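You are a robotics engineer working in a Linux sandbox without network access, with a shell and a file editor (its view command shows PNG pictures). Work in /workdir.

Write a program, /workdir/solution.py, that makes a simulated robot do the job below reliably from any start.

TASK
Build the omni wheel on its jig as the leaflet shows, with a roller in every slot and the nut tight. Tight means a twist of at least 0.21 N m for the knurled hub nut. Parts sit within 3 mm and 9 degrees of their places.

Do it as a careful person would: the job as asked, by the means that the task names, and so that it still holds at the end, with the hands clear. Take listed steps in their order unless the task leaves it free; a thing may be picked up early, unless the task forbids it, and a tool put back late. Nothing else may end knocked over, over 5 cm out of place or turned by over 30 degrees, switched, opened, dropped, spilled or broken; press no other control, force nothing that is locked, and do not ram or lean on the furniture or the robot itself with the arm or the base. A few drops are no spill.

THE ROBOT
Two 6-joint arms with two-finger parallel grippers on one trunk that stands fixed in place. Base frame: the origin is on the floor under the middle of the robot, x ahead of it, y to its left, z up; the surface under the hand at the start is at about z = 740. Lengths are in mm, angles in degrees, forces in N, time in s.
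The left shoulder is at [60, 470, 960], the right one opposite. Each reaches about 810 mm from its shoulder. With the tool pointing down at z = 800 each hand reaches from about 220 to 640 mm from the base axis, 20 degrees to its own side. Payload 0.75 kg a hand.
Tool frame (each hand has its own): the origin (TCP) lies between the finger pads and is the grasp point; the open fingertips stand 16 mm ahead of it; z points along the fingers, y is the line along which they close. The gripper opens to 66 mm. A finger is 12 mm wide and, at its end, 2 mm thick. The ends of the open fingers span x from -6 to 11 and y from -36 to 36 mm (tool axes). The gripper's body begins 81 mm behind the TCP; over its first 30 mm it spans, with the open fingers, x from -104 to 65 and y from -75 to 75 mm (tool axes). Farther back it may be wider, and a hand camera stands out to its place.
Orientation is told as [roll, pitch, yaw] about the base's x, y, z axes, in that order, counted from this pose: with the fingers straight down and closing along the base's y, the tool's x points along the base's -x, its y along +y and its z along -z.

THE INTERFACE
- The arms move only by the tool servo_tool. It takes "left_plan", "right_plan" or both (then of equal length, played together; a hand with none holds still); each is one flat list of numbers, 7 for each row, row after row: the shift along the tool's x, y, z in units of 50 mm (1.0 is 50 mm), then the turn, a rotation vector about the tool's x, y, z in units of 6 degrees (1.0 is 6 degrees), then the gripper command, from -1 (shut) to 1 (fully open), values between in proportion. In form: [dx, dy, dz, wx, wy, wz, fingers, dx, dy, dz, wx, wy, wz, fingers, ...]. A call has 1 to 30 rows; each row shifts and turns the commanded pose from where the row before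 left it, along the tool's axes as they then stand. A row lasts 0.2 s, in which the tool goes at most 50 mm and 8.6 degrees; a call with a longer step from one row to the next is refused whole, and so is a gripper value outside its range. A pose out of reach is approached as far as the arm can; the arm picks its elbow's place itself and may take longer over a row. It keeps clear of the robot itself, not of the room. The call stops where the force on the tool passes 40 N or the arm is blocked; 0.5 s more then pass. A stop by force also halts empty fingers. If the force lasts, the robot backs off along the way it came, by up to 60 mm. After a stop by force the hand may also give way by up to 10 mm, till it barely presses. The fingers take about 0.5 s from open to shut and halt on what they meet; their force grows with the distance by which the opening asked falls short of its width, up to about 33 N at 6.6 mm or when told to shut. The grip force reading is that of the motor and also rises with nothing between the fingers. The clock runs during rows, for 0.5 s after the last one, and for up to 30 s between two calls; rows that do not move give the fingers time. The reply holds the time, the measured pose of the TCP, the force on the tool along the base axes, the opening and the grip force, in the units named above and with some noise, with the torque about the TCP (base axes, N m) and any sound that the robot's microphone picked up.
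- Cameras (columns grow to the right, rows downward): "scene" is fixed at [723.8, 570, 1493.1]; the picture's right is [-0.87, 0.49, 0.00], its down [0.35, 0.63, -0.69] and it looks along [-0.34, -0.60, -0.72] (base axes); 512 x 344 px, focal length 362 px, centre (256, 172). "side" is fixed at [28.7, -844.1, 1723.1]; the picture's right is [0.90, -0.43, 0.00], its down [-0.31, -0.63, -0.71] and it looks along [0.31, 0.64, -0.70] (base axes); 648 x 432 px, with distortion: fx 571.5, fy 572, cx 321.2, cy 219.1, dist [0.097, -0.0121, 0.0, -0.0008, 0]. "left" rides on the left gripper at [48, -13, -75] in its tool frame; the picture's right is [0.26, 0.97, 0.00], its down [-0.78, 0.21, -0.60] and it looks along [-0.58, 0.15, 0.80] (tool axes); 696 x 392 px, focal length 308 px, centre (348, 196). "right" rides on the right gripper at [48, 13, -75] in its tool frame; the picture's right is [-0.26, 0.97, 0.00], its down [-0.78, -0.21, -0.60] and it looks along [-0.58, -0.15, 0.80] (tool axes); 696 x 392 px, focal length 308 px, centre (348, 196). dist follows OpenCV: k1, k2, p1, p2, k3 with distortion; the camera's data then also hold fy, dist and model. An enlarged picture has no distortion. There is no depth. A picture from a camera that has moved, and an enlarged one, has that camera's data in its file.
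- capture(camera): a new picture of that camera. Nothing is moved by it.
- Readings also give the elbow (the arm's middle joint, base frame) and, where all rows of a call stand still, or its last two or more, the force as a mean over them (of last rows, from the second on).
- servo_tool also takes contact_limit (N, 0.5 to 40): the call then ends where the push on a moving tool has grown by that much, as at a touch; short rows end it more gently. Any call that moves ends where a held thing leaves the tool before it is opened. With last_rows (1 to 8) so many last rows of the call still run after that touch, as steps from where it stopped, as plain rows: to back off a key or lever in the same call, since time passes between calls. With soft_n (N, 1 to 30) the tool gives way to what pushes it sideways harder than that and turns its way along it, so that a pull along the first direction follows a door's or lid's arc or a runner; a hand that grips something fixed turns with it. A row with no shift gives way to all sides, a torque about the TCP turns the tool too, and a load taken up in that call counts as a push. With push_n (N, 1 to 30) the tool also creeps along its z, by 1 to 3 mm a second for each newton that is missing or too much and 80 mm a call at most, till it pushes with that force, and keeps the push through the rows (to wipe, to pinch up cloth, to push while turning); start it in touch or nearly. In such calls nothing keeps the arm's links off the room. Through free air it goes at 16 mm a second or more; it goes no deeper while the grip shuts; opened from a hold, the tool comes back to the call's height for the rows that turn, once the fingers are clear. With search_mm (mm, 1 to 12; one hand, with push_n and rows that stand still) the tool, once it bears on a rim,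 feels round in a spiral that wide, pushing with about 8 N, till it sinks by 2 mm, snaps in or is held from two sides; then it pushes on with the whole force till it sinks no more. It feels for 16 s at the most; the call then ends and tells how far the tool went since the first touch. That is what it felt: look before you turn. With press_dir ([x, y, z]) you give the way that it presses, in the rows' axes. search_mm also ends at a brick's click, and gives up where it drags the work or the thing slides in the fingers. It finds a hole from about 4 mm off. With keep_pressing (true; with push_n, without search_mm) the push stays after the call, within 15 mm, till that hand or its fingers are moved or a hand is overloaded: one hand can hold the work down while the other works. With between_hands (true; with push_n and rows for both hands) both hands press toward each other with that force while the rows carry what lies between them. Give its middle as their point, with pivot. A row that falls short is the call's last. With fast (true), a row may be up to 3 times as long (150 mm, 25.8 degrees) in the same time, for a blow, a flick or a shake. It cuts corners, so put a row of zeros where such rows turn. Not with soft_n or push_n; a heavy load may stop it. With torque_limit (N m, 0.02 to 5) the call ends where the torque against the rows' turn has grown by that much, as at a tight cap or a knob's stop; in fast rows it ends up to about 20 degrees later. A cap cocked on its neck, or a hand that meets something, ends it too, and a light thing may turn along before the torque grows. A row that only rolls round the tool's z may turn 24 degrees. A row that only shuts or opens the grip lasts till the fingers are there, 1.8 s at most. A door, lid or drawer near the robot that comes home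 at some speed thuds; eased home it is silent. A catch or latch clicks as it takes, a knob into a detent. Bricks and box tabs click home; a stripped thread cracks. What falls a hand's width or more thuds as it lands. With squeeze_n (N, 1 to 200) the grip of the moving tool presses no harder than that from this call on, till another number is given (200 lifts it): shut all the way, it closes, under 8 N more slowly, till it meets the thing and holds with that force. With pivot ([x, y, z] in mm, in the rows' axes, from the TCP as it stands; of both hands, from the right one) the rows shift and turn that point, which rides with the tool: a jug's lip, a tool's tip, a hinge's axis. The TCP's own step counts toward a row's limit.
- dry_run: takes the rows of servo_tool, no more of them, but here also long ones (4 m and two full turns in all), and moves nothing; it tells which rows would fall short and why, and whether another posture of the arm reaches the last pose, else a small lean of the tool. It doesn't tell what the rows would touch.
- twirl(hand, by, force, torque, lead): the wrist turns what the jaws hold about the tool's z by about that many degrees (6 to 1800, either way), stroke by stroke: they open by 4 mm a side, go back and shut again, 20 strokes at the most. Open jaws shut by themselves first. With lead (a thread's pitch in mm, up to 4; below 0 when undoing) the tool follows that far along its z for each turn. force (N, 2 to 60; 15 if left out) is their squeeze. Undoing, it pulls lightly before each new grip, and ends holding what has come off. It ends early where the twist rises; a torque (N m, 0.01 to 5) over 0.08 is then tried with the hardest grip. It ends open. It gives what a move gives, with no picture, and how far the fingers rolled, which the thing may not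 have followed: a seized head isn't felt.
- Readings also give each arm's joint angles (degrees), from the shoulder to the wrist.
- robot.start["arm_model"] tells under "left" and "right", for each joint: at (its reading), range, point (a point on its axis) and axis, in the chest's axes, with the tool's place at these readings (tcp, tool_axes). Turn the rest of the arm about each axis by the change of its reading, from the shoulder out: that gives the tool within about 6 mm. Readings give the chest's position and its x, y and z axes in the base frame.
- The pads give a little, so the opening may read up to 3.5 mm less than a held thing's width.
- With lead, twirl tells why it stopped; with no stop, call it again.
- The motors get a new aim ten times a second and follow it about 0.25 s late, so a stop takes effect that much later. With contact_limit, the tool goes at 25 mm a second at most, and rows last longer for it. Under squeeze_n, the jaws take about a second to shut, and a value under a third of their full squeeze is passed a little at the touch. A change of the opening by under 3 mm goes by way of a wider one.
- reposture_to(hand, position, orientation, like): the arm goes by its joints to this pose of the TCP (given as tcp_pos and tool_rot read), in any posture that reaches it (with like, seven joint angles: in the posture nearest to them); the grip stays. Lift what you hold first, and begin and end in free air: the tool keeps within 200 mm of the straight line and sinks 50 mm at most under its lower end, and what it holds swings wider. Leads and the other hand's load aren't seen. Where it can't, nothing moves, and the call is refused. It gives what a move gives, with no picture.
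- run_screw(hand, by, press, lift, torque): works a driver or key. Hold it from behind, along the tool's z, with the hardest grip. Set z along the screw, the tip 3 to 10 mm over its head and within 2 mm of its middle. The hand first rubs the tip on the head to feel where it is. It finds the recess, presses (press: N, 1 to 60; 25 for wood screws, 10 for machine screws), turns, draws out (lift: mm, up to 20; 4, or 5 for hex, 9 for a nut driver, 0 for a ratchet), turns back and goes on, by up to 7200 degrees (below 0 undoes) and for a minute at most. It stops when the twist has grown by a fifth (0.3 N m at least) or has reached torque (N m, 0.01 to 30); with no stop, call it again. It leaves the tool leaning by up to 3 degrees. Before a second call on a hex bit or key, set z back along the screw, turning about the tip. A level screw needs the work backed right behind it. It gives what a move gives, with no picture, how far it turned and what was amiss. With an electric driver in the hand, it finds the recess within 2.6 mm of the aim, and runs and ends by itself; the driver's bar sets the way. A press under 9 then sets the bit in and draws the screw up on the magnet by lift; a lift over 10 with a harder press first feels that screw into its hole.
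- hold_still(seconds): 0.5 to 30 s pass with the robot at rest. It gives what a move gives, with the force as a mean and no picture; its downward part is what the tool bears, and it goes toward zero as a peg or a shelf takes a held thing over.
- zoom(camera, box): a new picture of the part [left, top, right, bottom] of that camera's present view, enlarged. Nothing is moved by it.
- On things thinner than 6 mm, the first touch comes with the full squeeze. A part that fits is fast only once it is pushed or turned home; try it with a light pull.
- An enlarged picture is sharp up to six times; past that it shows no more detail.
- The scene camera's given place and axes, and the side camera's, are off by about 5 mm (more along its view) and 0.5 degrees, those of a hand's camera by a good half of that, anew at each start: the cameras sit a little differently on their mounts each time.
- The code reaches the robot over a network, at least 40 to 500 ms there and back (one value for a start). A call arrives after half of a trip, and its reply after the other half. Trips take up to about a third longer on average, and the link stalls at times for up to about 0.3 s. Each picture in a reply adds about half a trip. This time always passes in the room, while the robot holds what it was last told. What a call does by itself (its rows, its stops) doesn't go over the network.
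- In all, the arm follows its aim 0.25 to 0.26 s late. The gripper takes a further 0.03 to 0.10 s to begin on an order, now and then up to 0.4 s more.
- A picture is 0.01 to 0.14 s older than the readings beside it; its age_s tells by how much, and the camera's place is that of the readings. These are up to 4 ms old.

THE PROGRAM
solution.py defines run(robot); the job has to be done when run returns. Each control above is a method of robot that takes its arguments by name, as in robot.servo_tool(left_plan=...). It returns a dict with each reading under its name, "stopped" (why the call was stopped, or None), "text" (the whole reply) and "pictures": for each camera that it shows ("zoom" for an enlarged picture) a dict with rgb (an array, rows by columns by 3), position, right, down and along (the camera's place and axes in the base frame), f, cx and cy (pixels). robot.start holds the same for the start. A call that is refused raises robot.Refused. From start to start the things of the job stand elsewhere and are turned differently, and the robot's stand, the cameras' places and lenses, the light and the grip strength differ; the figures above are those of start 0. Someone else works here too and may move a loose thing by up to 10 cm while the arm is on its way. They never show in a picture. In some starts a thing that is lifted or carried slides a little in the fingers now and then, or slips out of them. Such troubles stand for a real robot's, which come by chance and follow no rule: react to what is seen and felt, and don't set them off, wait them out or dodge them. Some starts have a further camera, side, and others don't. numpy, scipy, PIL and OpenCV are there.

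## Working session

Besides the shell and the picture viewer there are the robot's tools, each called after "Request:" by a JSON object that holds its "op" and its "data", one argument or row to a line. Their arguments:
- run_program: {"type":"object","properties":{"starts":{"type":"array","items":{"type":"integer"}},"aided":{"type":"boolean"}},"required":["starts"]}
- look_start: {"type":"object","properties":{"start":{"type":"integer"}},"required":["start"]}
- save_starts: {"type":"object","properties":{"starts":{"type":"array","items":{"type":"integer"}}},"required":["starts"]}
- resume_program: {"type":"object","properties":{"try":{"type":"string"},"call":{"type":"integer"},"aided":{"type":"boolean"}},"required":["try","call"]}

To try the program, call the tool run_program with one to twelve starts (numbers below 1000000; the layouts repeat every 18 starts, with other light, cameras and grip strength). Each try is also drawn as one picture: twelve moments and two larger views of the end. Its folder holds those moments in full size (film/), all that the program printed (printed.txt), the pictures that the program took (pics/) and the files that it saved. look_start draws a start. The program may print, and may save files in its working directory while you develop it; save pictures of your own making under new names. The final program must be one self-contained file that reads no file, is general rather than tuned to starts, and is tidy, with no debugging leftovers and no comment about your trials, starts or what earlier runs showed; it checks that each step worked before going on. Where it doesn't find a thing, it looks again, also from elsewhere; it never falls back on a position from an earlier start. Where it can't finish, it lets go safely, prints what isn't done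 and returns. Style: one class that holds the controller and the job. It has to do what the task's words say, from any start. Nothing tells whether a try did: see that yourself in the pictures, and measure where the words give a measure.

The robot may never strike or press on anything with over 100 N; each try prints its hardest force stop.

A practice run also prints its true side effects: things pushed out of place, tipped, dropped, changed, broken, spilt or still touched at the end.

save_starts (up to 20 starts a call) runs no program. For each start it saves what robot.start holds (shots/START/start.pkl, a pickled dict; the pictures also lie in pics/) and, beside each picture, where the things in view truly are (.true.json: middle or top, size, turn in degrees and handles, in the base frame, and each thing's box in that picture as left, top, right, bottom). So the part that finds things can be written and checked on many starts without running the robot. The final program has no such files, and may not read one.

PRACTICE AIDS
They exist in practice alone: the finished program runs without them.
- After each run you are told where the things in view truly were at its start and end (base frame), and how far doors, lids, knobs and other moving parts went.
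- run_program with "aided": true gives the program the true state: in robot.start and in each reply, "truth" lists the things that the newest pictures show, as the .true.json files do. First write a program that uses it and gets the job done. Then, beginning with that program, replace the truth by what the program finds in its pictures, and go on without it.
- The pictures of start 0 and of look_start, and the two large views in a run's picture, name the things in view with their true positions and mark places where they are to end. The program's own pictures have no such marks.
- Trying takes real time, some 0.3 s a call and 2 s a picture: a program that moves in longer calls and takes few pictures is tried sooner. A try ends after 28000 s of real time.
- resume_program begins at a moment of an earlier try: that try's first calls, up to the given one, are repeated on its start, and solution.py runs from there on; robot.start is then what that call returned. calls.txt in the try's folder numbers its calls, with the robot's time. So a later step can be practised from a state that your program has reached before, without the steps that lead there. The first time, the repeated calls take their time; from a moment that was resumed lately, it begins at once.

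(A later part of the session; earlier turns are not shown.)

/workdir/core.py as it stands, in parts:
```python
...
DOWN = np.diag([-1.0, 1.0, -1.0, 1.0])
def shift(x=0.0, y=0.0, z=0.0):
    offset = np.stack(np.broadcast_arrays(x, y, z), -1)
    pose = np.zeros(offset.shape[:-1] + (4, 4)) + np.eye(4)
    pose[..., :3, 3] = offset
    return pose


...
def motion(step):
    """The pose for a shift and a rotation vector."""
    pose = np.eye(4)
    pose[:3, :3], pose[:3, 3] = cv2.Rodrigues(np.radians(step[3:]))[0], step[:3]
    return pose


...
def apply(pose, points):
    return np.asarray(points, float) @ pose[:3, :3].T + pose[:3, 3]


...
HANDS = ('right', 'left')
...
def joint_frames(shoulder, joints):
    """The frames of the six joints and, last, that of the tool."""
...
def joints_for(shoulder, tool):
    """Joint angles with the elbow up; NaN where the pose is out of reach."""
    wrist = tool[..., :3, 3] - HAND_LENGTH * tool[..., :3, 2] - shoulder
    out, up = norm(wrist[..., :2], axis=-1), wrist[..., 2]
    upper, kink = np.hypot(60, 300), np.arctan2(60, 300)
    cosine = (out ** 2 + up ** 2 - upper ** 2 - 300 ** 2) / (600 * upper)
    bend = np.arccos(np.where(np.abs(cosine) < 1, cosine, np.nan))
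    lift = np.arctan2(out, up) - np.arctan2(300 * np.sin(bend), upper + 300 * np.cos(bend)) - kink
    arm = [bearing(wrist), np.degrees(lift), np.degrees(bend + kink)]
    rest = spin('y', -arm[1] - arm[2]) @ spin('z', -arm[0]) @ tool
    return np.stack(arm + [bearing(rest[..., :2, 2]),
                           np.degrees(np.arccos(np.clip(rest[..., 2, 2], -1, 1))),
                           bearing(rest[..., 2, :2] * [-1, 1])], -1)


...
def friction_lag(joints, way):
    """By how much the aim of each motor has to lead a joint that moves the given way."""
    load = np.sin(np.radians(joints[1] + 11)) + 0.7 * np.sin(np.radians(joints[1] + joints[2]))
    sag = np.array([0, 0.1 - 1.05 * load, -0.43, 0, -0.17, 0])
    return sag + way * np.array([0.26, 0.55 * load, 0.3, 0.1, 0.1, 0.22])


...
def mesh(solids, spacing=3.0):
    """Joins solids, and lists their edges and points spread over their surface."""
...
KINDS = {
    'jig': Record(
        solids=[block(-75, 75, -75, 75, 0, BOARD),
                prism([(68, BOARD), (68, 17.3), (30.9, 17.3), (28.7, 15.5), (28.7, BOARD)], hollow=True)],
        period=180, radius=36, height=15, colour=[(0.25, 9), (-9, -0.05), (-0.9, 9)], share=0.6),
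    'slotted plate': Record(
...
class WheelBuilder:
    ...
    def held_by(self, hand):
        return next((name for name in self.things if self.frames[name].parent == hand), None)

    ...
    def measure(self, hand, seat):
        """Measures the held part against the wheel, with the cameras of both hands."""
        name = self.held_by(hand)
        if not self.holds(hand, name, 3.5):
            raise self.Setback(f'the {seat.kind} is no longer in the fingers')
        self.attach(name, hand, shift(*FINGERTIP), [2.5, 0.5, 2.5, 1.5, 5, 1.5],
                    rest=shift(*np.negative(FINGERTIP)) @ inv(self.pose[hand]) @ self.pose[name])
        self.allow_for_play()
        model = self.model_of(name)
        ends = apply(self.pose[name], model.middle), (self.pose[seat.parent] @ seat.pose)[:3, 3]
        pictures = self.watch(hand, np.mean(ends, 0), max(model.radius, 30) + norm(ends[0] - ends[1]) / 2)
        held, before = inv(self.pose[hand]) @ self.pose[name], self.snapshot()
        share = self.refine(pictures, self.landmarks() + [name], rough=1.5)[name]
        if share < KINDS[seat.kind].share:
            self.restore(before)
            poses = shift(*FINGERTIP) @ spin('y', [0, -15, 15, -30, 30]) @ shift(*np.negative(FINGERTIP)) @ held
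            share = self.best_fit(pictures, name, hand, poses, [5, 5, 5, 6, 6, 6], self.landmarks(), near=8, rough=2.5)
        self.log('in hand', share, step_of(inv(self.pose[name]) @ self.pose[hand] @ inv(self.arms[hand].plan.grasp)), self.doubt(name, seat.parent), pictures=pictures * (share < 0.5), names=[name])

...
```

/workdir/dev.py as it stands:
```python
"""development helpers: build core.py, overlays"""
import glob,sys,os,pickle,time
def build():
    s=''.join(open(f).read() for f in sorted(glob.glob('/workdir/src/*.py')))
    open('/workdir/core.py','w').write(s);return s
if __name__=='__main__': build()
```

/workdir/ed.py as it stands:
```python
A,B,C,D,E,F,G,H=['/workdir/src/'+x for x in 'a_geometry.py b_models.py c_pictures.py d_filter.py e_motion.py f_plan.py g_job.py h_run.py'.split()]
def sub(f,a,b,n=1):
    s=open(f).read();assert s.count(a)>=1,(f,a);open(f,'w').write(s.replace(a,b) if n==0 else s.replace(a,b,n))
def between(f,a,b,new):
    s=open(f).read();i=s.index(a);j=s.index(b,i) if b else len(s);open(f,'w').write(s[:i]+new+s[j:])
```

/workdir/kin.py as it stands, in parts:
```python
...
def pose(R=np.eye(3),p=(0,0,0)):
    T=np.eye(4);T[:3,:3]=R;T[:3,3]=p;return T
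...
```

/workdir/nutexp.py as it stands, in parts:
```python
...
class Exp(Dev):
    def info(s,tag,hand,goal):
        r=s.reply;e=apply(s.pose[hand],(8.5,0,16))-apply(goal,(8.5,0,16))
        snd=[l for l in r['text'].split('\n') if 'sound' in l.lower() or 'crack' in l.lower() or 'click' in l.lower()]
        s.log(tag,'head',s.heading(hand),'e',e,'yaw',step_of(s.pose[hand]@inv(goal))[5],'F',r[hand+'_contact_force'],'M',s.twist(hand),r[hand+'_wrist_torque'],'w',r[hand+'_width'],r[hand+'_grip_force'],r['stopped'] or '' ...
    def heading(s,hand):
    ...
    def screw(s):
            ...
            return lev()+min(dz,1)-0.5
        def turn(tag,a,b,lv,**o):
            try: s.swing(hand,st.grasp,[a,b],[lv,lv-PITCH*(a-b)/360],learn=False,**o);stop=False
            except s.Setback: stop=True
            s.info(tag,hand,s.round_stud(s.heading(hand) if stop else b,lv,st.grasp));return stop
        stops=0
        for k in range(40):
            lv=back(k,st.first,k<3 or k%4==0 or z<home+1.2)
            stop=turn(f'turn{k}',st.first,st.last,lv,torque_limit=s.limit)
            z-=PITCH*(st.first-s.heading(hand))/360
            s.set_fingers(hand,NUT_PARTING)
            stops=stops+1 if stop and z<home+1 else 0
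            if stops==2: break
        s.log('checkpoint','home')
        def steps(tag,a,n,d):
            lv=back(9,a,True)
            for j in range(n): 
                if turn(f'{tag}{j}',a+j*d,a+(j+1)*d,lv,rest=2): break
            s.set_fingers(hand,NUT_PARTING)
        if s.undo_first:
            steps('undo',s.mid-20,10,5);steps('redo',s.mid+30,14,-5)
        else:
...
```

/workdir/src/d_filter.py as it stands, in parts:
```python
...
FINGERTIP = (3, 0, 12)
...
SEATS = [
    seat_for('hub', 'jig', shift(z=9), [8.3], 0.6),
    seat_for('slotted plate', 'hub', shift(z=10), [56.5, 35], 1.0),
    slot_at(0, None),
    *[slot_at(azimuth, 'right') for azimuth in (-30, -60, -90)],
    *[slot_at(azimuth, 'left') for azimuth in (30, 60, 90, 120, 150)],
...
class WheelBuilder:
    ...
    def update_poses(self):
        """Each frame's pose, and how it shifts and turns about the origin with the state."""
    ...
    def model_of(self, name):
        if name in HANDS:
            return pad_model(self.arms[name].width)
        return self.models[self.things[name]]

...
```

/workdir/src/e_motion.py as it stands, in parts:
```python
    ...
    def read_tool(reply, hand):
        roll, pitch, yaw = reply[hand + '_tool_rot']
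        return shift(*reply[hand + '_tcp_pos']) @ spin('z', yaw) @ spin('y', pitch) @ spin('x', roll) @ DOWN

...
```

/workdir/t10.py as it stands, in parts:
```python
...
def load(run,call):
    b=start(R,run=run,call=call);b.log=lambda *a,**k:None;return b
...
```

```bash
cd /workdir; python3 - <<'EOF'
from ed import *
sub(G,"pictures=pictures * (share < 0.5)","pictures=pictures * int(share < 0.5)")
EOF
python3 dev.py
cat > mock.py <<'EOF'
"""kinematic stand-in for smoke tests of the job logic (no vision, no contact)"""
from dbg import *
class Fake:
    class Refused(Exception): pass
    def __init__(s,b):
        s.b=b;s.n=0;s.aim={h:b.arms[h].aim.copy() for h in HANDS};s.j={h:b.arms[h].joints.copy() for h in HANDS};s.w={h:66.0 for h in HANDS};s.t=0;s.start={};s.log=[];s.turned=0;s.hook=None
    def reply(s,stopped=None):
        r=dict(stopped=stopped,text='',time_s=s.t)
        for h in HANDS:
            T=joint_frames(s.b.arms[h].shoulder,s.j[h])[-1]
            r[h+'_tcp_pos']=T[:3,3];r[h+'_tool_rot']=Rotation.from_matrix((T@DOWN)[:3,:3]).as_euler('xyz',degrees=True)
            r[h+'_width']=s.w[h];r[h+'_grip_force']=0.;r[h+'_contact_force']=[0,0,0];r[h+'_wrist_torque']=[0,0,0]
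        return r
    def servo_tool(s,**a):
        s.n+=1;stop=None
        for h in HANDS:
            if h+'_plan' not in a: continue
            rows=np.reshape(a[h+'_plan'],(-1,7));assert len(rows)<=30 and np.isfinite(rows).all()
            for r in rows:
                s.aim[h]=s.aim[h]@motion(r[:6]*[50,50,50,6,6,6]);s.t+=.2
            q=joints_for(s.b.arms[h].shoulder,s.aim[h]);assert np.isfinite(q).all(),'out of reach'
            s.j[h]=q-friction_lag(q,s.b.arms[h].way)
            g=rows[-1,6]
            if g>-1: s.w[h]=(g+1)*33
            elif not s.b.held_by(h):
                tip=apply(s.b.pose[h],FINGERTIP);n=min((n for n in s.b.things if n!='jig'),key=lambda n:norm(apply(s.b.pose[n],s.b.model_of(n).middle)-tip))
                s.w[h]=KINDS[s.b.things[n]].width-0.9
            if 'torque_limit' in a:
                s.turned+=1
                if s.turned>getattr(s,'strokes',28): stop='the torque has grown';s.aim[h]=joint_frames(s.b.arms[h].shoulder,s.j[h])[-1]
            if s.hook: stop=s.hook(s,h,a) or stop
        s.t+=.7
        return s.reply(stop)
    def reposture_to(s,hand,position,orientation):
        s.n+=1;T=shift(*position);T[:3,:3]=Rotation.from_euler('xyz',orientation,degrees=True).as_matrix();s.aim[hand]=T@DOWN
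        s.j[hand]=joints_for(s.b.arms[hand].shoulder,s.aim[hand]);return s.reply()
def mock(cls,ck,quiet=('settle','refine','checkpoint','grasp','shut','locate','gate','down','in hand')):
    class M(cls):
        share=staticmethod(lambda name:0.8)
        def log(s,*w,pictures=(),names=()):
            if w[0] not in quiet: print(s.robot.n,*map(fmt,w))
        def look(s,camera,point=None,radius=0.):
            s.robot.n+=1;s.update_poses();return Record(camera=camera)
        def fit(s,pictures,names,near=0,rough=0):
            s.update_poses();return {n:s.share(n) for n in names}
        def shows(s,p,n): return 1.,1.
        def review(s,p): pass
    b=M.__new__(M);b.models={k:mesh(a.solids) for k,a in KINDS.items()}
    b.__dict__.update(pickle.load(open(ck,'rb')));b.robot=Fake(b);b.reply=b.robot.reply();return b
EOF
ls runs/020_start3; cat runs/020_start3/log.txt | cut -c1-150 | head -50
cat > /tmp/m.py <<'EOF'
import sys,glob;sys.path.insert(0,'/workdir')
from mock import *
from nutexp import Exp
ck=sorted(glob.glob('/workdir/runs/020_start3/ck_*.pkl'),key=lambda f:int(f.split('_')[-1][:-4]))[0]
for u in (0,1):
    b=mock(Exp,ck);b.limit=.2;b.undo_first=u
    b.build([s for s in SEATS if s.kind in('hub','collar','nut')],5)
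EOF
python3 /tmp/m.py | cut -c1-150 | awk 'NR<14||NR%25==0'
```

```text
calls.txt
ck_18.pkl
ck_31.pkl
film
film.png
log.pkl
log.txt
o
pics
printed.txt
s
solution.py
4 recognise jig [550.00 -2.00] 0.24 0.72 0.13
4 recognise spoked plate [576.00 -136.00] 0.65 1.00 0.86
4 recognise hub [398.00 -114.00] 0.62 1.00 0.80
4 recognise collar [366.00 0.00] 0.91 1.00 0.76
4 recognise nut [448.00 -60.00] 0.80 0.85 0.96
4 recognise roller 1 [440.00 -202.00] 0.63 1.00 0.78
4 recognise roller 2 [494.00 -246.00] 0.60 1.00 0.70
4 recognise roller 3 [494.00 -200.00] 0.63 1.00 0.73
4 recognise roller 4 [440.00 -248.00] 0.72 1.00 0.70
4 recognise roller 5 [496.00 -294.00] 0.67 1.00 0.66
4 recognise roller 6 [440.00 -294.00] 0.72 1.00 0.62
8 recognise jig [584.00 -12.00] 0.92 0.80 0.27
8 recognise slotted plate [630.00 190.00] 0.25 0.83 0.73
10 refine {jig:0.74}
12 recognise slotted plate [640.00 198.00] 0.54 1.00 0.91
12 recognise roller 7 [402.00 300.00] 0.75 1.00 0.81
12 recognise roller 8 [422.00 258.00] 0.77 1.00 0.72
12 recognise roller 9 [442.00 216.00] 0.73 1.00 0.72
12 recognise roller 10 [494.00 238.00] 0.77 1.00 0.82
12 recognise roller 11 [472.00 280.00] 0.73 1.00 0.84
14 recognise roller 12 [452.00 326.00] 0.72 1.00 0.79
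18 refine {jig:0.75}
18 checkpoint hub
18 plan right hub 6.32 4.00 0.00 30.00 [59.58 45.04 84.14 -35.11 62.82 120.11]
21 locate hub 0.73 0.87 0.55 [394.44 -123.19 -0.00]
23 locate hub 0.73 1.00 0.50 [394.48 -123.42 0.00]
24 settle 1 0.51
26 settle 1 0.50
26 grasp [0.08 0.27 -0.49 0.13 0.44 0.10]
27 shut 15.40 13.30
31 refine {jig:0.67 hub:0.76}
31 EXC Traceback (most recent call last):
  File "/workdir/dbg.py", line 50, in guarded
    try: f()
         ~^^
  File "solution.py", line 7, in <lambda>
    guarded(b,lambda:b.build([s for s in SEATS if s.kind in('hub','collar','nut')],5))
                     ~~~~~~~^^^^^^^^^^^^^^^^^^^^^^^^^^^^^^^^^^^^^^^^^^^^^^^^^^^^^^^^^
  File "/workdir/core.py", line 1449, in build
    self.advance(seats)
    ~~~~~~~~~~~~^^^^^^^
  File "/workdir/core.py", line 1438, in advance
    self.mount(seat, [name for name in names if self.is_astray(name)] or names)
    ~~~~~~~~~~^^^^^^^^^^^^^^^^^^^^^^^^^^^^^^^^^^^^^^^^^^^^^^^^^^^^^^^^^^^^^^^^^
  File "/workdir/core.py", line 1326, in mount
    self.set_down(plan, seat)
    ~~~~~~~~~~~~~^^^^^^^^^^^^
  File "/workdir/core.py", line 1257, in set_down
    self.measure(hand, seat)
    ~~~~~~~~~~~~^^^^^^^^^^^^
0 plan right hub 6.32 4.00 0.00 30.00 [59.58 45.04 84.14 -35.11 62.82 120.11]
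18 sits hub 0.80 [0.00 0.00 0.00] 0.00
18 plan right collar 6.39 4.00 0.00 44.00 [65.82 59.83 55.27 -28.30 71.18 107.72]
35 sits collar 0.80 [0.00 -0.00 0.00] 0.00
36 plan left nut 6.19 4.00 0.00 44.00 [-46.60 58.00 64.21 -47.02 28.93 72.27]
50 started 0.00
51 stroke -34.88 -110.88 48.00
55 nut 61.50 61.50 [0.00 0.00 0.00 0.00 0.00 0.00]
56 grip [-0.54 -0.46 -0.28] 29.10 0.00 0.00
57 turn0 head -110.87 e [0.31 0.04 0.10] yaw 0.01 F [0.00 0.00 0.00] M 0.00 [0.00 0.00 0.00] w 29.10 0.00  
61 nut 61.24 61.24 [0.00 0.00 0.00 0.00 0.00 0.00]
62 grip [-0.31 -0.17 -0.31] 29.10 0.00 0.00
63 turn1 head -110.91 e [0.24 -0.04 0.11] yaw -0.03 F [0.00 0.00 0.00] M 0.00 [0.00 0.00 0.00] w 29.10 0.00  
87 turn6 head -111.02 e [0.04 -0.28 0.14] yaw -0.14 F [0.00 0.00 0.00] M 0.00 [0.00 0.00 0.00] w 29.10 0.00  
137 turn17 head -111.04 e [0.01 -0.33 0.17] yaw -0.16 F [0.00 0.00 0.00] M 0.00 [0.00 0.00 0.00] w 29.10 0.00  
189 nut 54.10 54.10 [0.00 0.00 0.00 0.00 0.00 0.00]
229 over8 head -87.97 e [0.19 0.11 0.07] yaw -0.08 F [0.00 0.00 0.00] M 0.00 [0.00 0.00 0.00] w 29.10 0.00  
260 undo11 head -42.90 e [-0.12 -0.03 -0.03] yaw -0.01 F [0.00 0.00 0.00] M 0.00 [0.00 0.00 0.00] w 29.10 0.00  
69 turn2 head -110.94 e [0.18 -0.10 0.12] yaw -0.06 F [0.00 0.00 0.00] M 0.00 [0.00 0.00 0.00] w 29.10 0.00  
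119 turn13 head -111.05 e [-0.01 -0.34 0.16] yaw -0.16 F [0.00 0.00 0.00] M 0.00 [0.00 0.00 0.00] w 29.10 0.00  
169 turn24 head -111.03 e [0.05 -0.29 0.17] yaw -0.15 F [0.00 0.00 0.00] M 0.00 [0.00 0.00 0.00] w 29.10 0.00  
211 undo8 head -47.85 e [0.01 0.02 -0.01] yaw 0.03 F [0.00 0.00 0.00] M 0.00 [0.00 0.00 0.00] w 29.10 0.00  
242 over5 head -72.94 e [0.16 0.07 0.12] yaw -0.06 F [0.00 0.00 0.00] M 0.00 [0.00 0.00 0.00] w 29.10 0.00  
273 undo8 head -57.91 e [-0.06 0.01 -0.07] yaw -0.03 F [0.00 0.00 0.00] M 0.00 [0.00 0.00 0.00] w 29.10 0.00  
```

Request:
{"op": "run_program", "data": {
  "starts": [3,5,6,7,8,13,29,34],
  "aided": true
}}

```text
start 3: the program ran to its end; ended at 989 s after 539 calls; force stops 0; side effects: none; picture: runs/021_start3/film.png
truly, at the start (base frame, mm): hexagon hub middle [396.0, -118.0, 773.0], turned -99.0 degrees; slotted plate middle [639.0, 201.0, 748.0], turned -103.0 degrees; spoked plate middle [613.0, -157.0, 750.0], turned -93.0 degrees; clamp collar middle [372.0, -4.0, 744.0], turned -57.0 degrees; rubber roller middle [399.0, 305.0, 756.0], turned -64.0 degrees; rubber roller middle [420.0, 261.0, 756.0], turned -64.0 degrees; rubber roller middle [441.0, 218.0, 756.0], turned -64.0 degrees; rubber roller middle [450.0, 329.0, 756.0], turned -64.0 degrees; rubber roller middle [470.0, 286.0, 756.0], turned -64.0 degrees; rubber roller middle [491.0, 242.0, 756.0], turned -64.0 degrees; rubber roller middle [442.0, -206.0, 756.0], turned -90.0 degrees; rubber roller middle [442.0, -254.0, 756.0], turned -90.0 degrees; rubber roller middle [443.0, -302.0, 756.0], turned -90.0 degrees; rubber roller middle [498.0, -205.0, 756.0], turned -90.0 degrees; rubber roller middle [498.0, -253.0,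 756.0], turned -90.0 degrees; rubber roller middle [499.0, -301.0, 756.0], turned -90.0 degrees
truly, at the end (base frame, mm): hexagon hub middle [546.0, 19.0, 768.0], turned -167.0 degrees; slotted plate middle [639.0, 201.0, 748.0], turned -103.0 degrees; spoked plate middle [613.0, -157.0, 750.0], turned -93.0 degrees; clamp collar middle [539.0, 32.0, 766.0], turned -83.0 degrees; rubber roller middle [399.0, 305.0, 756.0], turned -64.0 degrees; rubber roller middle [420.0, 261.0, 756.0], turned -64.0 degrees; rubber roller middle [441.0, 218.0, 756.0], turned -64.0 degrees; rubber roller middle [450.0, 329.0, 756.0], turned -64.0 degrees; rubber roller middle [470.0, 286.0, 756.0], turned -64.0 degrees; rubber roller middle [491.0, 242.0, 756.0], turned -64.0 degrees; rubber roller middle [442.0, -206.0, 756.0], turned -90.0 degrees; rubber roller middle [442.0, -254.0, 756.0], turned -90.0 degrees; rubber roller middle [443.0, -302.0, 756.0], turned -90.0 degrees; rubber roller middle [498.0, -205.0, 756.0], turned -90.0 degrees; rubber roller middle [498.0, -253.0, 756.0], turned -90.0 degrees; rubber roller middle [499.0, -301.0, 756.0], turned -90.0 degrees
Setback: the fingers do not take the nut
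Setback: the fingers do not take the nut
Setback: the fingers do not take the nut
Setback: the fingers do not take the nut
Setback: the fingers do not take the nut
real 1360.4139821529388 23:32:52

start 5: the program ran to its end; ended at 854 s after 504 calls; force stops 0; side effects: none; picture: runs/021_start5/film.png
truly, at the start (base frame, mm): hexagon hub middle [501.0, -119.0, 773.0], turned -101.0 degrees; slotted plate middle [638.0, 230.0, 748.0], turned -52.0 degrees; spoked plate middle [632.0, -214.0, 750.0], turned -72.0 degrees; clamp collar middle [419.0, 105.0, 744.0], turned -65.0 degrees; rubber roller middle [433.0, 307.0, 756.0], turned -105.0 degrees; rubber roller middle [420.0, 261.0, 756.0], turned -105.0 degrees; rubber roller middle [408.0, 215.0, 756.0], turned -105.0 degrees; rubber roller middle [487.0, 293.0, 756.0], turned -105.0 degrees; rubber roller middle [474.0, 246.0, 756.0], turned -105.0 degrees; rubber roller middle [462.0, 200.0, 756.0], turned -105.0 degrees; rubber roller middle [400.0, -203.0, 756.0], turned -107.0 degrees; rubber roller middle [386.0, -249.0, 756.0], turned -107.0 degrees; rubber roller middle [372.0, -295.0, 756.0], turned -107.0 degrees; rubber roller middle [453.0, -219.0, 756.0], turned -107.0 degrees; rubber roller middle [439.0, -265.0, 756.0], turned -107.0 degrees; rubber roller middle [426.0, -311.0, 756.0], turned -107.0 degrees
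truly, at the end (base frame, mm): hexagon hub middle [551.0, 26.0, 768.0], turned 64.0 degrees; slotted plate middle [638.0, 230.0, 748.0], turned -52.0 degrees; spoked plate middle [632.0, -214.0, 750.0], turned -72.0 degrees; clamp collar middle [541.0, 37.0, 765.0], turned -139.0 degrees; rubber roller middle [433.0, 307.0, 756.0], turned -105.0 degrees; rubber roller middle [420.0, 261.0, 756.0], turned -105.0 degrees; rubber roller middle [408.0, 215.0, 756.0], turned -105.0 degrees; rubber roller middle [487.0, 293.0, 756.0], turned -105.0 degrees; rubber roller middle [474.0, 246.0, 756.0], turned -105.0 degrees; rubber roller middle [462.0, 200.0, 756.0], turned -105.0 degrees; rubber roller middle [400.0, -203.0, 756.0], turned -107.0 degrees; rubber roller middle [386.0, -249.0, 756.0], turned -107.0 degrees; rubber roller middle [372.0, -295.0, 756.0], turned -107.0 degrees; rubber roller middle [453.0, -219.0, 756.0], turned -107.0 degrees; rubber roller middle [439.0, -265.0, 756.0], turned -107.0 degrees; rubber roller middle [426.0, -311.0, 756.0], turned -107.0 degrees
Setback: the fingers do not take the nut
Setback: the fingers do not take the nut
Setback: the fingers do not take the nut
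Setback: the fingers do not take the nut
Setback: the fingers do not take the nut
real 1163.3285205364227 23:28:59

start 6: the program ran to its end; ended at 934 s after 539 calls; force stops 0; side effects: none; picture: runs/021_start6/film.png
truly, at the start (base frame, mm): hexagon hub middle [510.0, -132.0, 773.0], turned -113.0 degrees; slotted plate middle [626.0, 216.0, 748.0], turned -97.0 degrees; spoked plate middle [660.0, -147.0, 750.0], turned -90.0 degrees; clamp collar middle [434.0, 138.0, 744.0], turned -86.0 degrees; rubber roller middle [380.0, 310.0, 756.0], turned -53.0 degrees; rubber roller middle [409.0, 272.0, 756.0], turned -53.0 degrees; rubber roller middle [438.0, 233.0, 756.0], turned -53.0 degrees; rubber roller middle [425.0, 344.0, 756.0], turned -53.0 degrees; rubber roller middle [454.0, 305.0, 756.0], turned -53.0 degrees; rubber roller middle [483.0, 267.0, 756.0], turned -53.0 degrees; rubber roller middle [427.0, -239.0, 756.0], turned -104.0 degrees; rubber roller middle [415.0, -286.0, 756.0], turned -104.0 degrees; rubber roller middle [403.0, -332.0, 756.0], turned -104.0 degrees; rubber roller middle [481.0, -253.0, 756.0], turned -104.0 degrees; rubber roller middle [469.0, -299.0, 756.0], turned -104.0 degrees; rubber roller middle [458.0, -346.0, 756.0], turned -104.0 degrees
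truly, at the end (base frame, mm): hexagon hub middle [581.0, 15.0, 773.0], turned 150.0 degrees; slotted plate middle [626.0, 216.0, 748.0], turned -97.0 degrees; spoked plate middle [660.0, -147.0, 750.0], turned -90.0 degrees; clamp collar middle [589.0, 28.0, 773.0], turned -31.0 degrees; rubber roller middle [380.0, 310.0, 756.0], turned -53.0 degrees; rubber roller middle [409.0, 272.0, 756.0], turned -53.0 degrees; rubber roller middle [438.0, 233.0, 756.0], turned -53.0 degrees; rubber roller middle [425.0, 344.0, 756.0], turned -53.0 degrees; rubber roller middle [454.0, 305.0, 756.0], turned -53.0 degrees; rubber roller middle [483.0, 267.0, 756.0], turned -53.0 degrees; rubber roller middle [427.0, -239.0, 756.0], turned -104.0 degrees; rubber roller middle [415.0, -286.0, 756.0], turned -104.0 degrees; rubber roller middle [403.0, -332.0, 756.0], turned -104.0 degrees; rubber roller middle [481.0, -253.0, 756.0], turned -104.0 degrees; rubber roller middle [469.0, -299.0, 756.0], turned -104.0 degrees; rubber roller middle [458.0, -346.0, 756.0], turned -104.0 degrees
Setback: the fingers do not take the nut
Setback: the fingers do not take the nut
Setback: the fingers do not take the nut
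Setback: the fingers do not take the nut
Setback: the fingers do not take the nut
real 1296.784367799759 23:31:12

start 7: the program ran to its end; ended at 976 s after 429 calls; force stops 0; side effects: none; picture: runs/021_start7/film.png
truly, at the start (base frame, mm): hexagon hub middle [531.0, -91.0, 773.0], turned -44.0 degrees; slotted plate middle [638.0, 171.0, 748.0], turned -95.0 degrees; spoked plate middle [650.0, -163.0, 750.0], turned -110.0 degrees; clamp collar middle [372.0, -2.0, 744.0], turned -97.0 degrees; rubber roller middle [410.0, 315.0, 756.0], turned -93.0 degrees; rubber roller middle [408.0, 267.0, 756.0], turned -93.0 degrees; rubber roller middle [405.0, 219.0, 756.0], turned -93.0 degrees; rubber roller middle [466.0, 313.0, 756.0], turned -93.0 degrees; rubber roller middle [464.0, 265.0, 756.0], turned -93.0 degrees; rubber roller middle [461.0, 217.0, 756.0], turned -93.0 degrees; rubber roller middle [416.0, -237.0, 756.0], turned -106.0 degrees; rubber roller middle [403.0, -283.0, 756.0], turned -106.0 degrees; rubber roller middle [390.0, -330.0, 756.0], turned -106.0 degrees; rubber roller middle [470.0, -252.0, 756.0], turned -106.0 degrees; rubber roller middle [457.0, -299.0, 756.0], turned -106.0 degrees; rubber roller middle [444.0, -345.0, 756.0], turned -106.0 degrees
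truly, at the end (base frame, mm): hexagon hub middle [565.0, 0.0, 782.0], turned -90.0 degrees; slotted plate middle [638.0, 171.0, 748.0], turned -95.0 degrees; spoked plate middle [650.0, -163.0, 750.0], turned -110.0 degrees; clamp collar middle [565.0, 0.0, 797.0], turned -30.0 degrees; rubber roller middle [410.0, 315.0, 756.0], turned -93.0 degrees; rubber roller middle [408.0, 267.0, 756.0], turned -93.0 degrees; rubber roller middle [405.0, 219.0, 756.0], turned -93.0 degrees; rubber roller middle [466.0, 313.0, 756.0], turned -93.0 degrees; rubber roller middle [464.0, 265.0, 756.0], turned -93.0 degrees; rubber roller middle [461.0, 217.0, 756.0], turned -93.0 degrees; rubber roller middle [416.0, -237.0, 756.0], turned -106.0 degrees; rubber roller middle [403.0, -283.0, 756.0], turned -106.0 degrees; rubber roller middle [390.0, -330.0, 756.0], turned -106.0 degrees; rubber roller middle [470.0, -252.0, 756.0], turned -106.0 degrees; rubber roller middle [457.0, -299.0, 756.0], turned -106.0 degrees; rubber roller middle [444.0, -345.0, 756.0], turned -106.0 degrees
Setback: the right arm was stopped: stopped in row 5 (right hand): the held thing left the tool; the commanded pose is now the measured one
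real 1356.1342079639435 23:32:47

start 8: the program ran to its end; ended at 843 s after 516 calls; force stops 0; side effects: none; picture: runs/021_start8/film.png
truly, at the start (base frame, mm): hexagon hub middle [423.0, -103.0, 773.0], turned -89.0 degrees; slotted plate middle [632.0, 188.0, 748.0], turned -82.0 degrees; spoked plate middle [620.0, -158.0, 750.0], turned -80.0 degrees; clamp collar middle [498.0, 119.0, 744.0], turned -90.0 degrees; rubber roller middle [462.0, 313.0, 756.0], turned -95.0 degrees; rubber roller middle [458.0, 265.0, 756.0], turned -95.0 degrees; rubber roller middle [455.0, 217.0, 756.0], turned -95.0 degrees; rubber roller middle [518.0, 308.0, 756.0], turned -95.0 degrees; rubber roller middle [514.0, 260.0, 756.0], turned -95.0 degrees; rubber roller middle [510.0, 212.0, 756.0], turned -95.0 degrees; rubber roller middle [384.0, -241.0, 756.0], turned -76.0 degrees; rubber roller middle [396.0, -288.0, 756.0], turned -76.0 degrees; rubber roller middle [407.0, -335.0, 756.0], turned -76.0 degrees; rubber roller middle [439.0, -228.0, 756.0], turned -76.0 degrees; rubber roller middle [450.0, -275.0, 756.0], turned -76.0 degrees; rubber roller middle [462.0, -321.0, 756.0], turned -76.0 degrees
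truly, at the end (base frame, mm): hexagon hub middle [550.0, -27.0, 767.0], turned 159.0 degrees; slotted plate middle [632.0, 188.0, 748.0], turned -82.0 degrees; spoked plate middle [620.0, -158.0, 750.0], turned -80.0 degrees; clamp collar middle [545.0, -41.0, 765.0], turned 161.0 degrees; rubber roller middle [462.0, 313.0, 756.0], turned -95.0 degrees; rubber roller middle [458.0, 265.0, 756.0], turned -95.0 degrees; rubber roller middle [455.0, 217.0, 756.0], turned -95.0 degrees; rubber roller middle [518.0, 308.0, 756.0], turned -95.0 degrees; rubber roller middle [514.0, 260.0, 756.0], turned -95.0 degrees; rubber roller middle [510.0, 212.0, 756.0], turned -95.0 degrees; rubber roller middle [384.0, -241.0, 756.0], turned -76.0 degrees; rubber roller middle [396.0, -288.0, 756.0], turned -76.0 degrees; rubber roller middle [407.0, -335.0, 756.0], turned -76.0 degrees; rubber roller middle [439.0, -228.0, 756.0], turned -76.0 degrees; rubber roller middle [450.0, -275.0, 756.0], turned -76.0 degrees; rubber roller middle [462.0, -321.0, 756.0], turned -76.0 degrees
Setback: the fingers do not take the nut
Setback: the fingers do not take the nut
Setback: the fingers do not take the nut
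Setback: the fingers do not take the nut
Setback: the fingers do not take the nut
real 1174.3407850265503 23:29:44

start 13: the program ran to its end; ended at 191 s after 81 calls; force stops 0; side effects: none; picture: runs/021_start13/film.png
truly, at the start (base frame, mm): hexagon hub middle [532.0, -207.0, 773.0], turned -56.0 degrees; slotted plate middle [601.0, 171.0, 748.0], turned -74.0 degrees; spoked plate middle [649.0, -157.0, 750.0], turned -95.0 degrees; clamp collar middle [431.0, 0.0, 744.0], turned -50.0 degrees; rubber roller middle [416.0, 315.0, 756.0], turned -86.0 degrees; rubber roller middle [419.0, 267.0, 756.0], turned -86.0 degrees; rubber roller middle [423.0, 219.0, 756.0], turned -86.0 degrees; rubber roller middle [472.0, 318.0, 756.0], turned -86.0 degrees; rubber roller middle [475.0, 271.0, 756.0], turned -86.0 degrees; rubber roller middle [478.0, 223.0, 756.0], turned -86.0 degrees; rubber roller middle [399.0, -251.0, 756.0], turned -86.0 degrees; rubber roller middle [403.0, -299.0, 756.0], turned -86.0 degrees; rubber roller middle [406.0, -347.0, 756.0], turned -86.0 degrees; rubber roller middle [455.0, -247.0, 756.0], turned -86.0 degrees; rubber roller middle [458.0, -295.0, 756.0], turned -86.0 degrees; rubber roller middle [462.0, -343.0, 756.0], turned -86.0 degrees
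truly, at the end (base frame, mm): hexagon hub middle [565.0, 0.0, 782.0], turned 31.0 degrees; slotted plate middle [601.0, 171.0, 748.0], turned -74.0 degrees; spoked plate middle [649.0, -157.0, 750.0], turned -95.0 degrees; clamp collar middle [431.0, 0.0, 744.0], turned -50.0 degrees; rubber roller middle [416.0, 315.0, 756.0], turned -86.0 degrees; rubber roller middle [419.0, 267.0, 756.0], turned -86.0 degrees; rubber roller middle [423.0, 219.0, 756.0], turned -86.0 degrees; rubber roller middle [472.0, 318.0, 756.0], turned -86.0 degrees; rubber roller middle [475.0, 271.0, 756.0], turned -86.0 degrees; rubber roller middle [478.0, 223.0, 756.0], turned -86.0 degrees; rubber roller middle [399.0, -251.0, 756.0], turned -86.0 degrees; rubber roller middle [403.0, -299.0, 756.0], turned -86.0 degrees; rubber roller middle [406.0, -347.0, 756.0], turned -86.0 degrees; rubber roller middle [455.0, -247.0, 756.0], turned -86.0 degrees; rubber roller middle [458.0, -295.0, 756.0], turned -86.0 degrees; rubber roller middle [462.0, -343.0, 756.0], turned -86.0 degrees
Setback: the collar is no longer where it was
Setback: the collar is no longer where it was
Setback: the collar is no longer where it was
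Setback: the collar is no longer where it was
Setback: the collar is no longer where it was
real 219.95829582214355 23:13:51

start 29: the program ran to its end; ended at 313 s after 136 calls; force stops 0; side effects: none; picture: runs/021_start29/film.png
truly, at the start (base frame, mm): hexagon hub middle [471.0, -8.0, 773.0], turned -94.0 degrees; slotted plate middle [630.0, 174.0, 748.0], turned -75.0 degrees; spoked plate middle [593.0, -164.0, 750.0], turned -72.0 degrees; clamp collar middle [416.0, 133.0, 744.0], turned -60.0 degrees; rubber roller middle [379.0, 310.0, 756.0], turned -100.0 degrees; rubber roller middle [371.0, 262.0, 756.0], turned -100.0 degrees; rubber roller middle [363.0, 215.0, 756.0], turned -100.0 degrees; rubber roller middle [434.0, 300.0, 756.0], turned -100.0 degrees; rubber roller middle [426.0, 253.0, 756.0], turned -100.0 degrees; rubber roller middle [418.0, 206.0, 756.0], turned -100.0 degrees; rubber roller middle [392.0, -204.0, 756.0], turned -94.0 degrees; rubber roller middle [389.0, -252.0, 756.0], turned -94.0 degrees; rubber roller middle [385.0, -300.0, 756.0], turned -94.0 degrees; rubber roller middle [448.0, -208.0, 756.0], turned -94.0 degrees; rubber roller middle [444.0, -256.0, 756.0], turned -94.0 degrees; rubber roller middle [441.0, -304.0, 756.0], turned -94.0 degrees
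truly, at the end (base frame, mm): hexagon hub middle [565.0, 0.0, 782.0], turned -150.0 degrees; slotted plate middle [630.0, 174.0, 748.0], turned -75.0 degrees; spoked plate middle [593.0, -164.0, 750.0], turned -72.0 degrees; clamp collar middle [416.0, 133.0, 744.0], turned -60.0 degrees; rubber roller middle [379.0, 310.0, 756.0], turned -100.0 degrees; rubber roller middle [371.0, 262.0, 756.0], turned -100.0 degrees; rubber roller middle [363.0, 215.0, 756.0], turned -100.0 degrees; rubber roller middle [434.0, 300.0, 756.0], turned -100.0 degrees; rubber roller middle [426.0, 253.0, 756.0], turned -100.0 degrees; rubber roller middle [418.0, 206.0, 756.0], turned -100.0 degrees; rubber roller middle [392.0, -204.0, 756.0], turned -94.0 degrees; rubber roller middle [389.0, -252.0, 756.0], turned -94.0 degrees; rubber roller middle [385.0, -300.0, 756.0], turned -94.0 degrees; rubber roller middle [448.0, -208.0, 756.0], turned -94.0 degrees; rubber roller middle [444.0, -256.0, 756.0], turned -94.0 degrees; rubber roller middle [441.0, -304.0, 756.0], turned -94.0 degrees
Setback: the collar is no longer where it was
Setback: the collar is no longer where it was
Setback: the collar is no longer where it was
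Setback: the collar is no longer where it was
Setback: the collar is no longer where it was
real 384.78755831718445 23:16:01

start 34: the program ran to its end; ended at 785 s after 416 calls; force stops 0; side effects: none; picture: runs/021_start34/film.png
truly, at the start (base frame, mm): hexagon hub middle [416.0, -2.0, 773.0], turned -42.0 degrees; slotted plate middle [603.0, 182.0, 748.0], turned -100.0 degrees; spoked plate middle [636.0, -177.0, 750.0], turned -102.0 degrees; clamp collar middle [428.0, 143.0, 744.0], turned -68.0 degrees; rubber roller middle [423.0, 322.0, 756.0], turned -88.0 degrees; rubber roller middle [425.0, 274.0, 756.0], turned -88.0 degrees; rubber roller middle [427.0, 226.0, 756.0], turned -88.0 degrees; rubber roller middle [479.0, 324.0, 756.0], turned -88.0 degrees; rubber roller middle [481.0, 276.0, 756.0], turned -88.0 degrees; rubber roller middle [483.0, 228.0, 756.0], turned -88.0 degrees; rubber roller middle [431.0, -254.0, 756.0], turned -90.0 degrees; rubber roller middle [431.0, -302.0, 756.0], turned -90.0 degrees; rubber roller middle [431.0, -350.0, 756.0], turned -90.0 degrees; rubber roller middle [487.0, -254.0, 756.0], turned -90.0 degrees; rubber roller middle [487.0, -302.0, 756.0], turned -90.0 degrees; rubber roller middle [487.0, -350.0, 756.0], turned -90.0 degrees
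truly, at the end (base frame, mm): hexagon hub middle [528.0, -127.0, 755.0], turned -3.0 degrees; slotted plate middle [603.0, 182.0, 748.0], turned -100.0 degrees; spoked plate middle [636.0, -177.0, 750.0], turned -102.0 degrees; clamp collar middle [529.0, -112.0, 755.0], turned -156.0 degrees; rubber roller middle [423.0, 322.0, 756.0], turned -88.0 degrees; rubber roller middle [425.0, 274.0, 756.0], turned -88.0 degrees; rubber roller middle [427.0, 226.0, 756.0], turned -88.0 degrees; rubber roller middle [479.0, 324.0, 756.0], turned -88.0 degrees; rubber roller middle [481.0, 276.0, 756.0], turned -88.0 degrees; rubber roller middle [483.0, 228.0, 756.0], turned -88.0 degrees; rubber roller middle [431.0, -254.0, 756.0], turned -90.0 degrees; rubber roller middle [431.0, -302.0, 756.0], turned -90.0 degrees; rubber roller middle [431.0, -350.0, 756.0], turned -90.0 degrees; rubber roller middle [487.0, -254.0, 756.0], turned -90.0 degrees; rubber roller middle [487.0, -302.0, 756.0], turned -90.0 degrees; rubber roller middle [487.0, -350.0, 756.0], turned -90.0 degrees
Setback: the collar is no longer where it was
Setback: the fingers do not take the nut
Setback: the fingers do not take the nut
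Setback: the fingers do not take the nut
Setback: the fingers do not take the nut
real 1094.7289838790894 23:27:51
```

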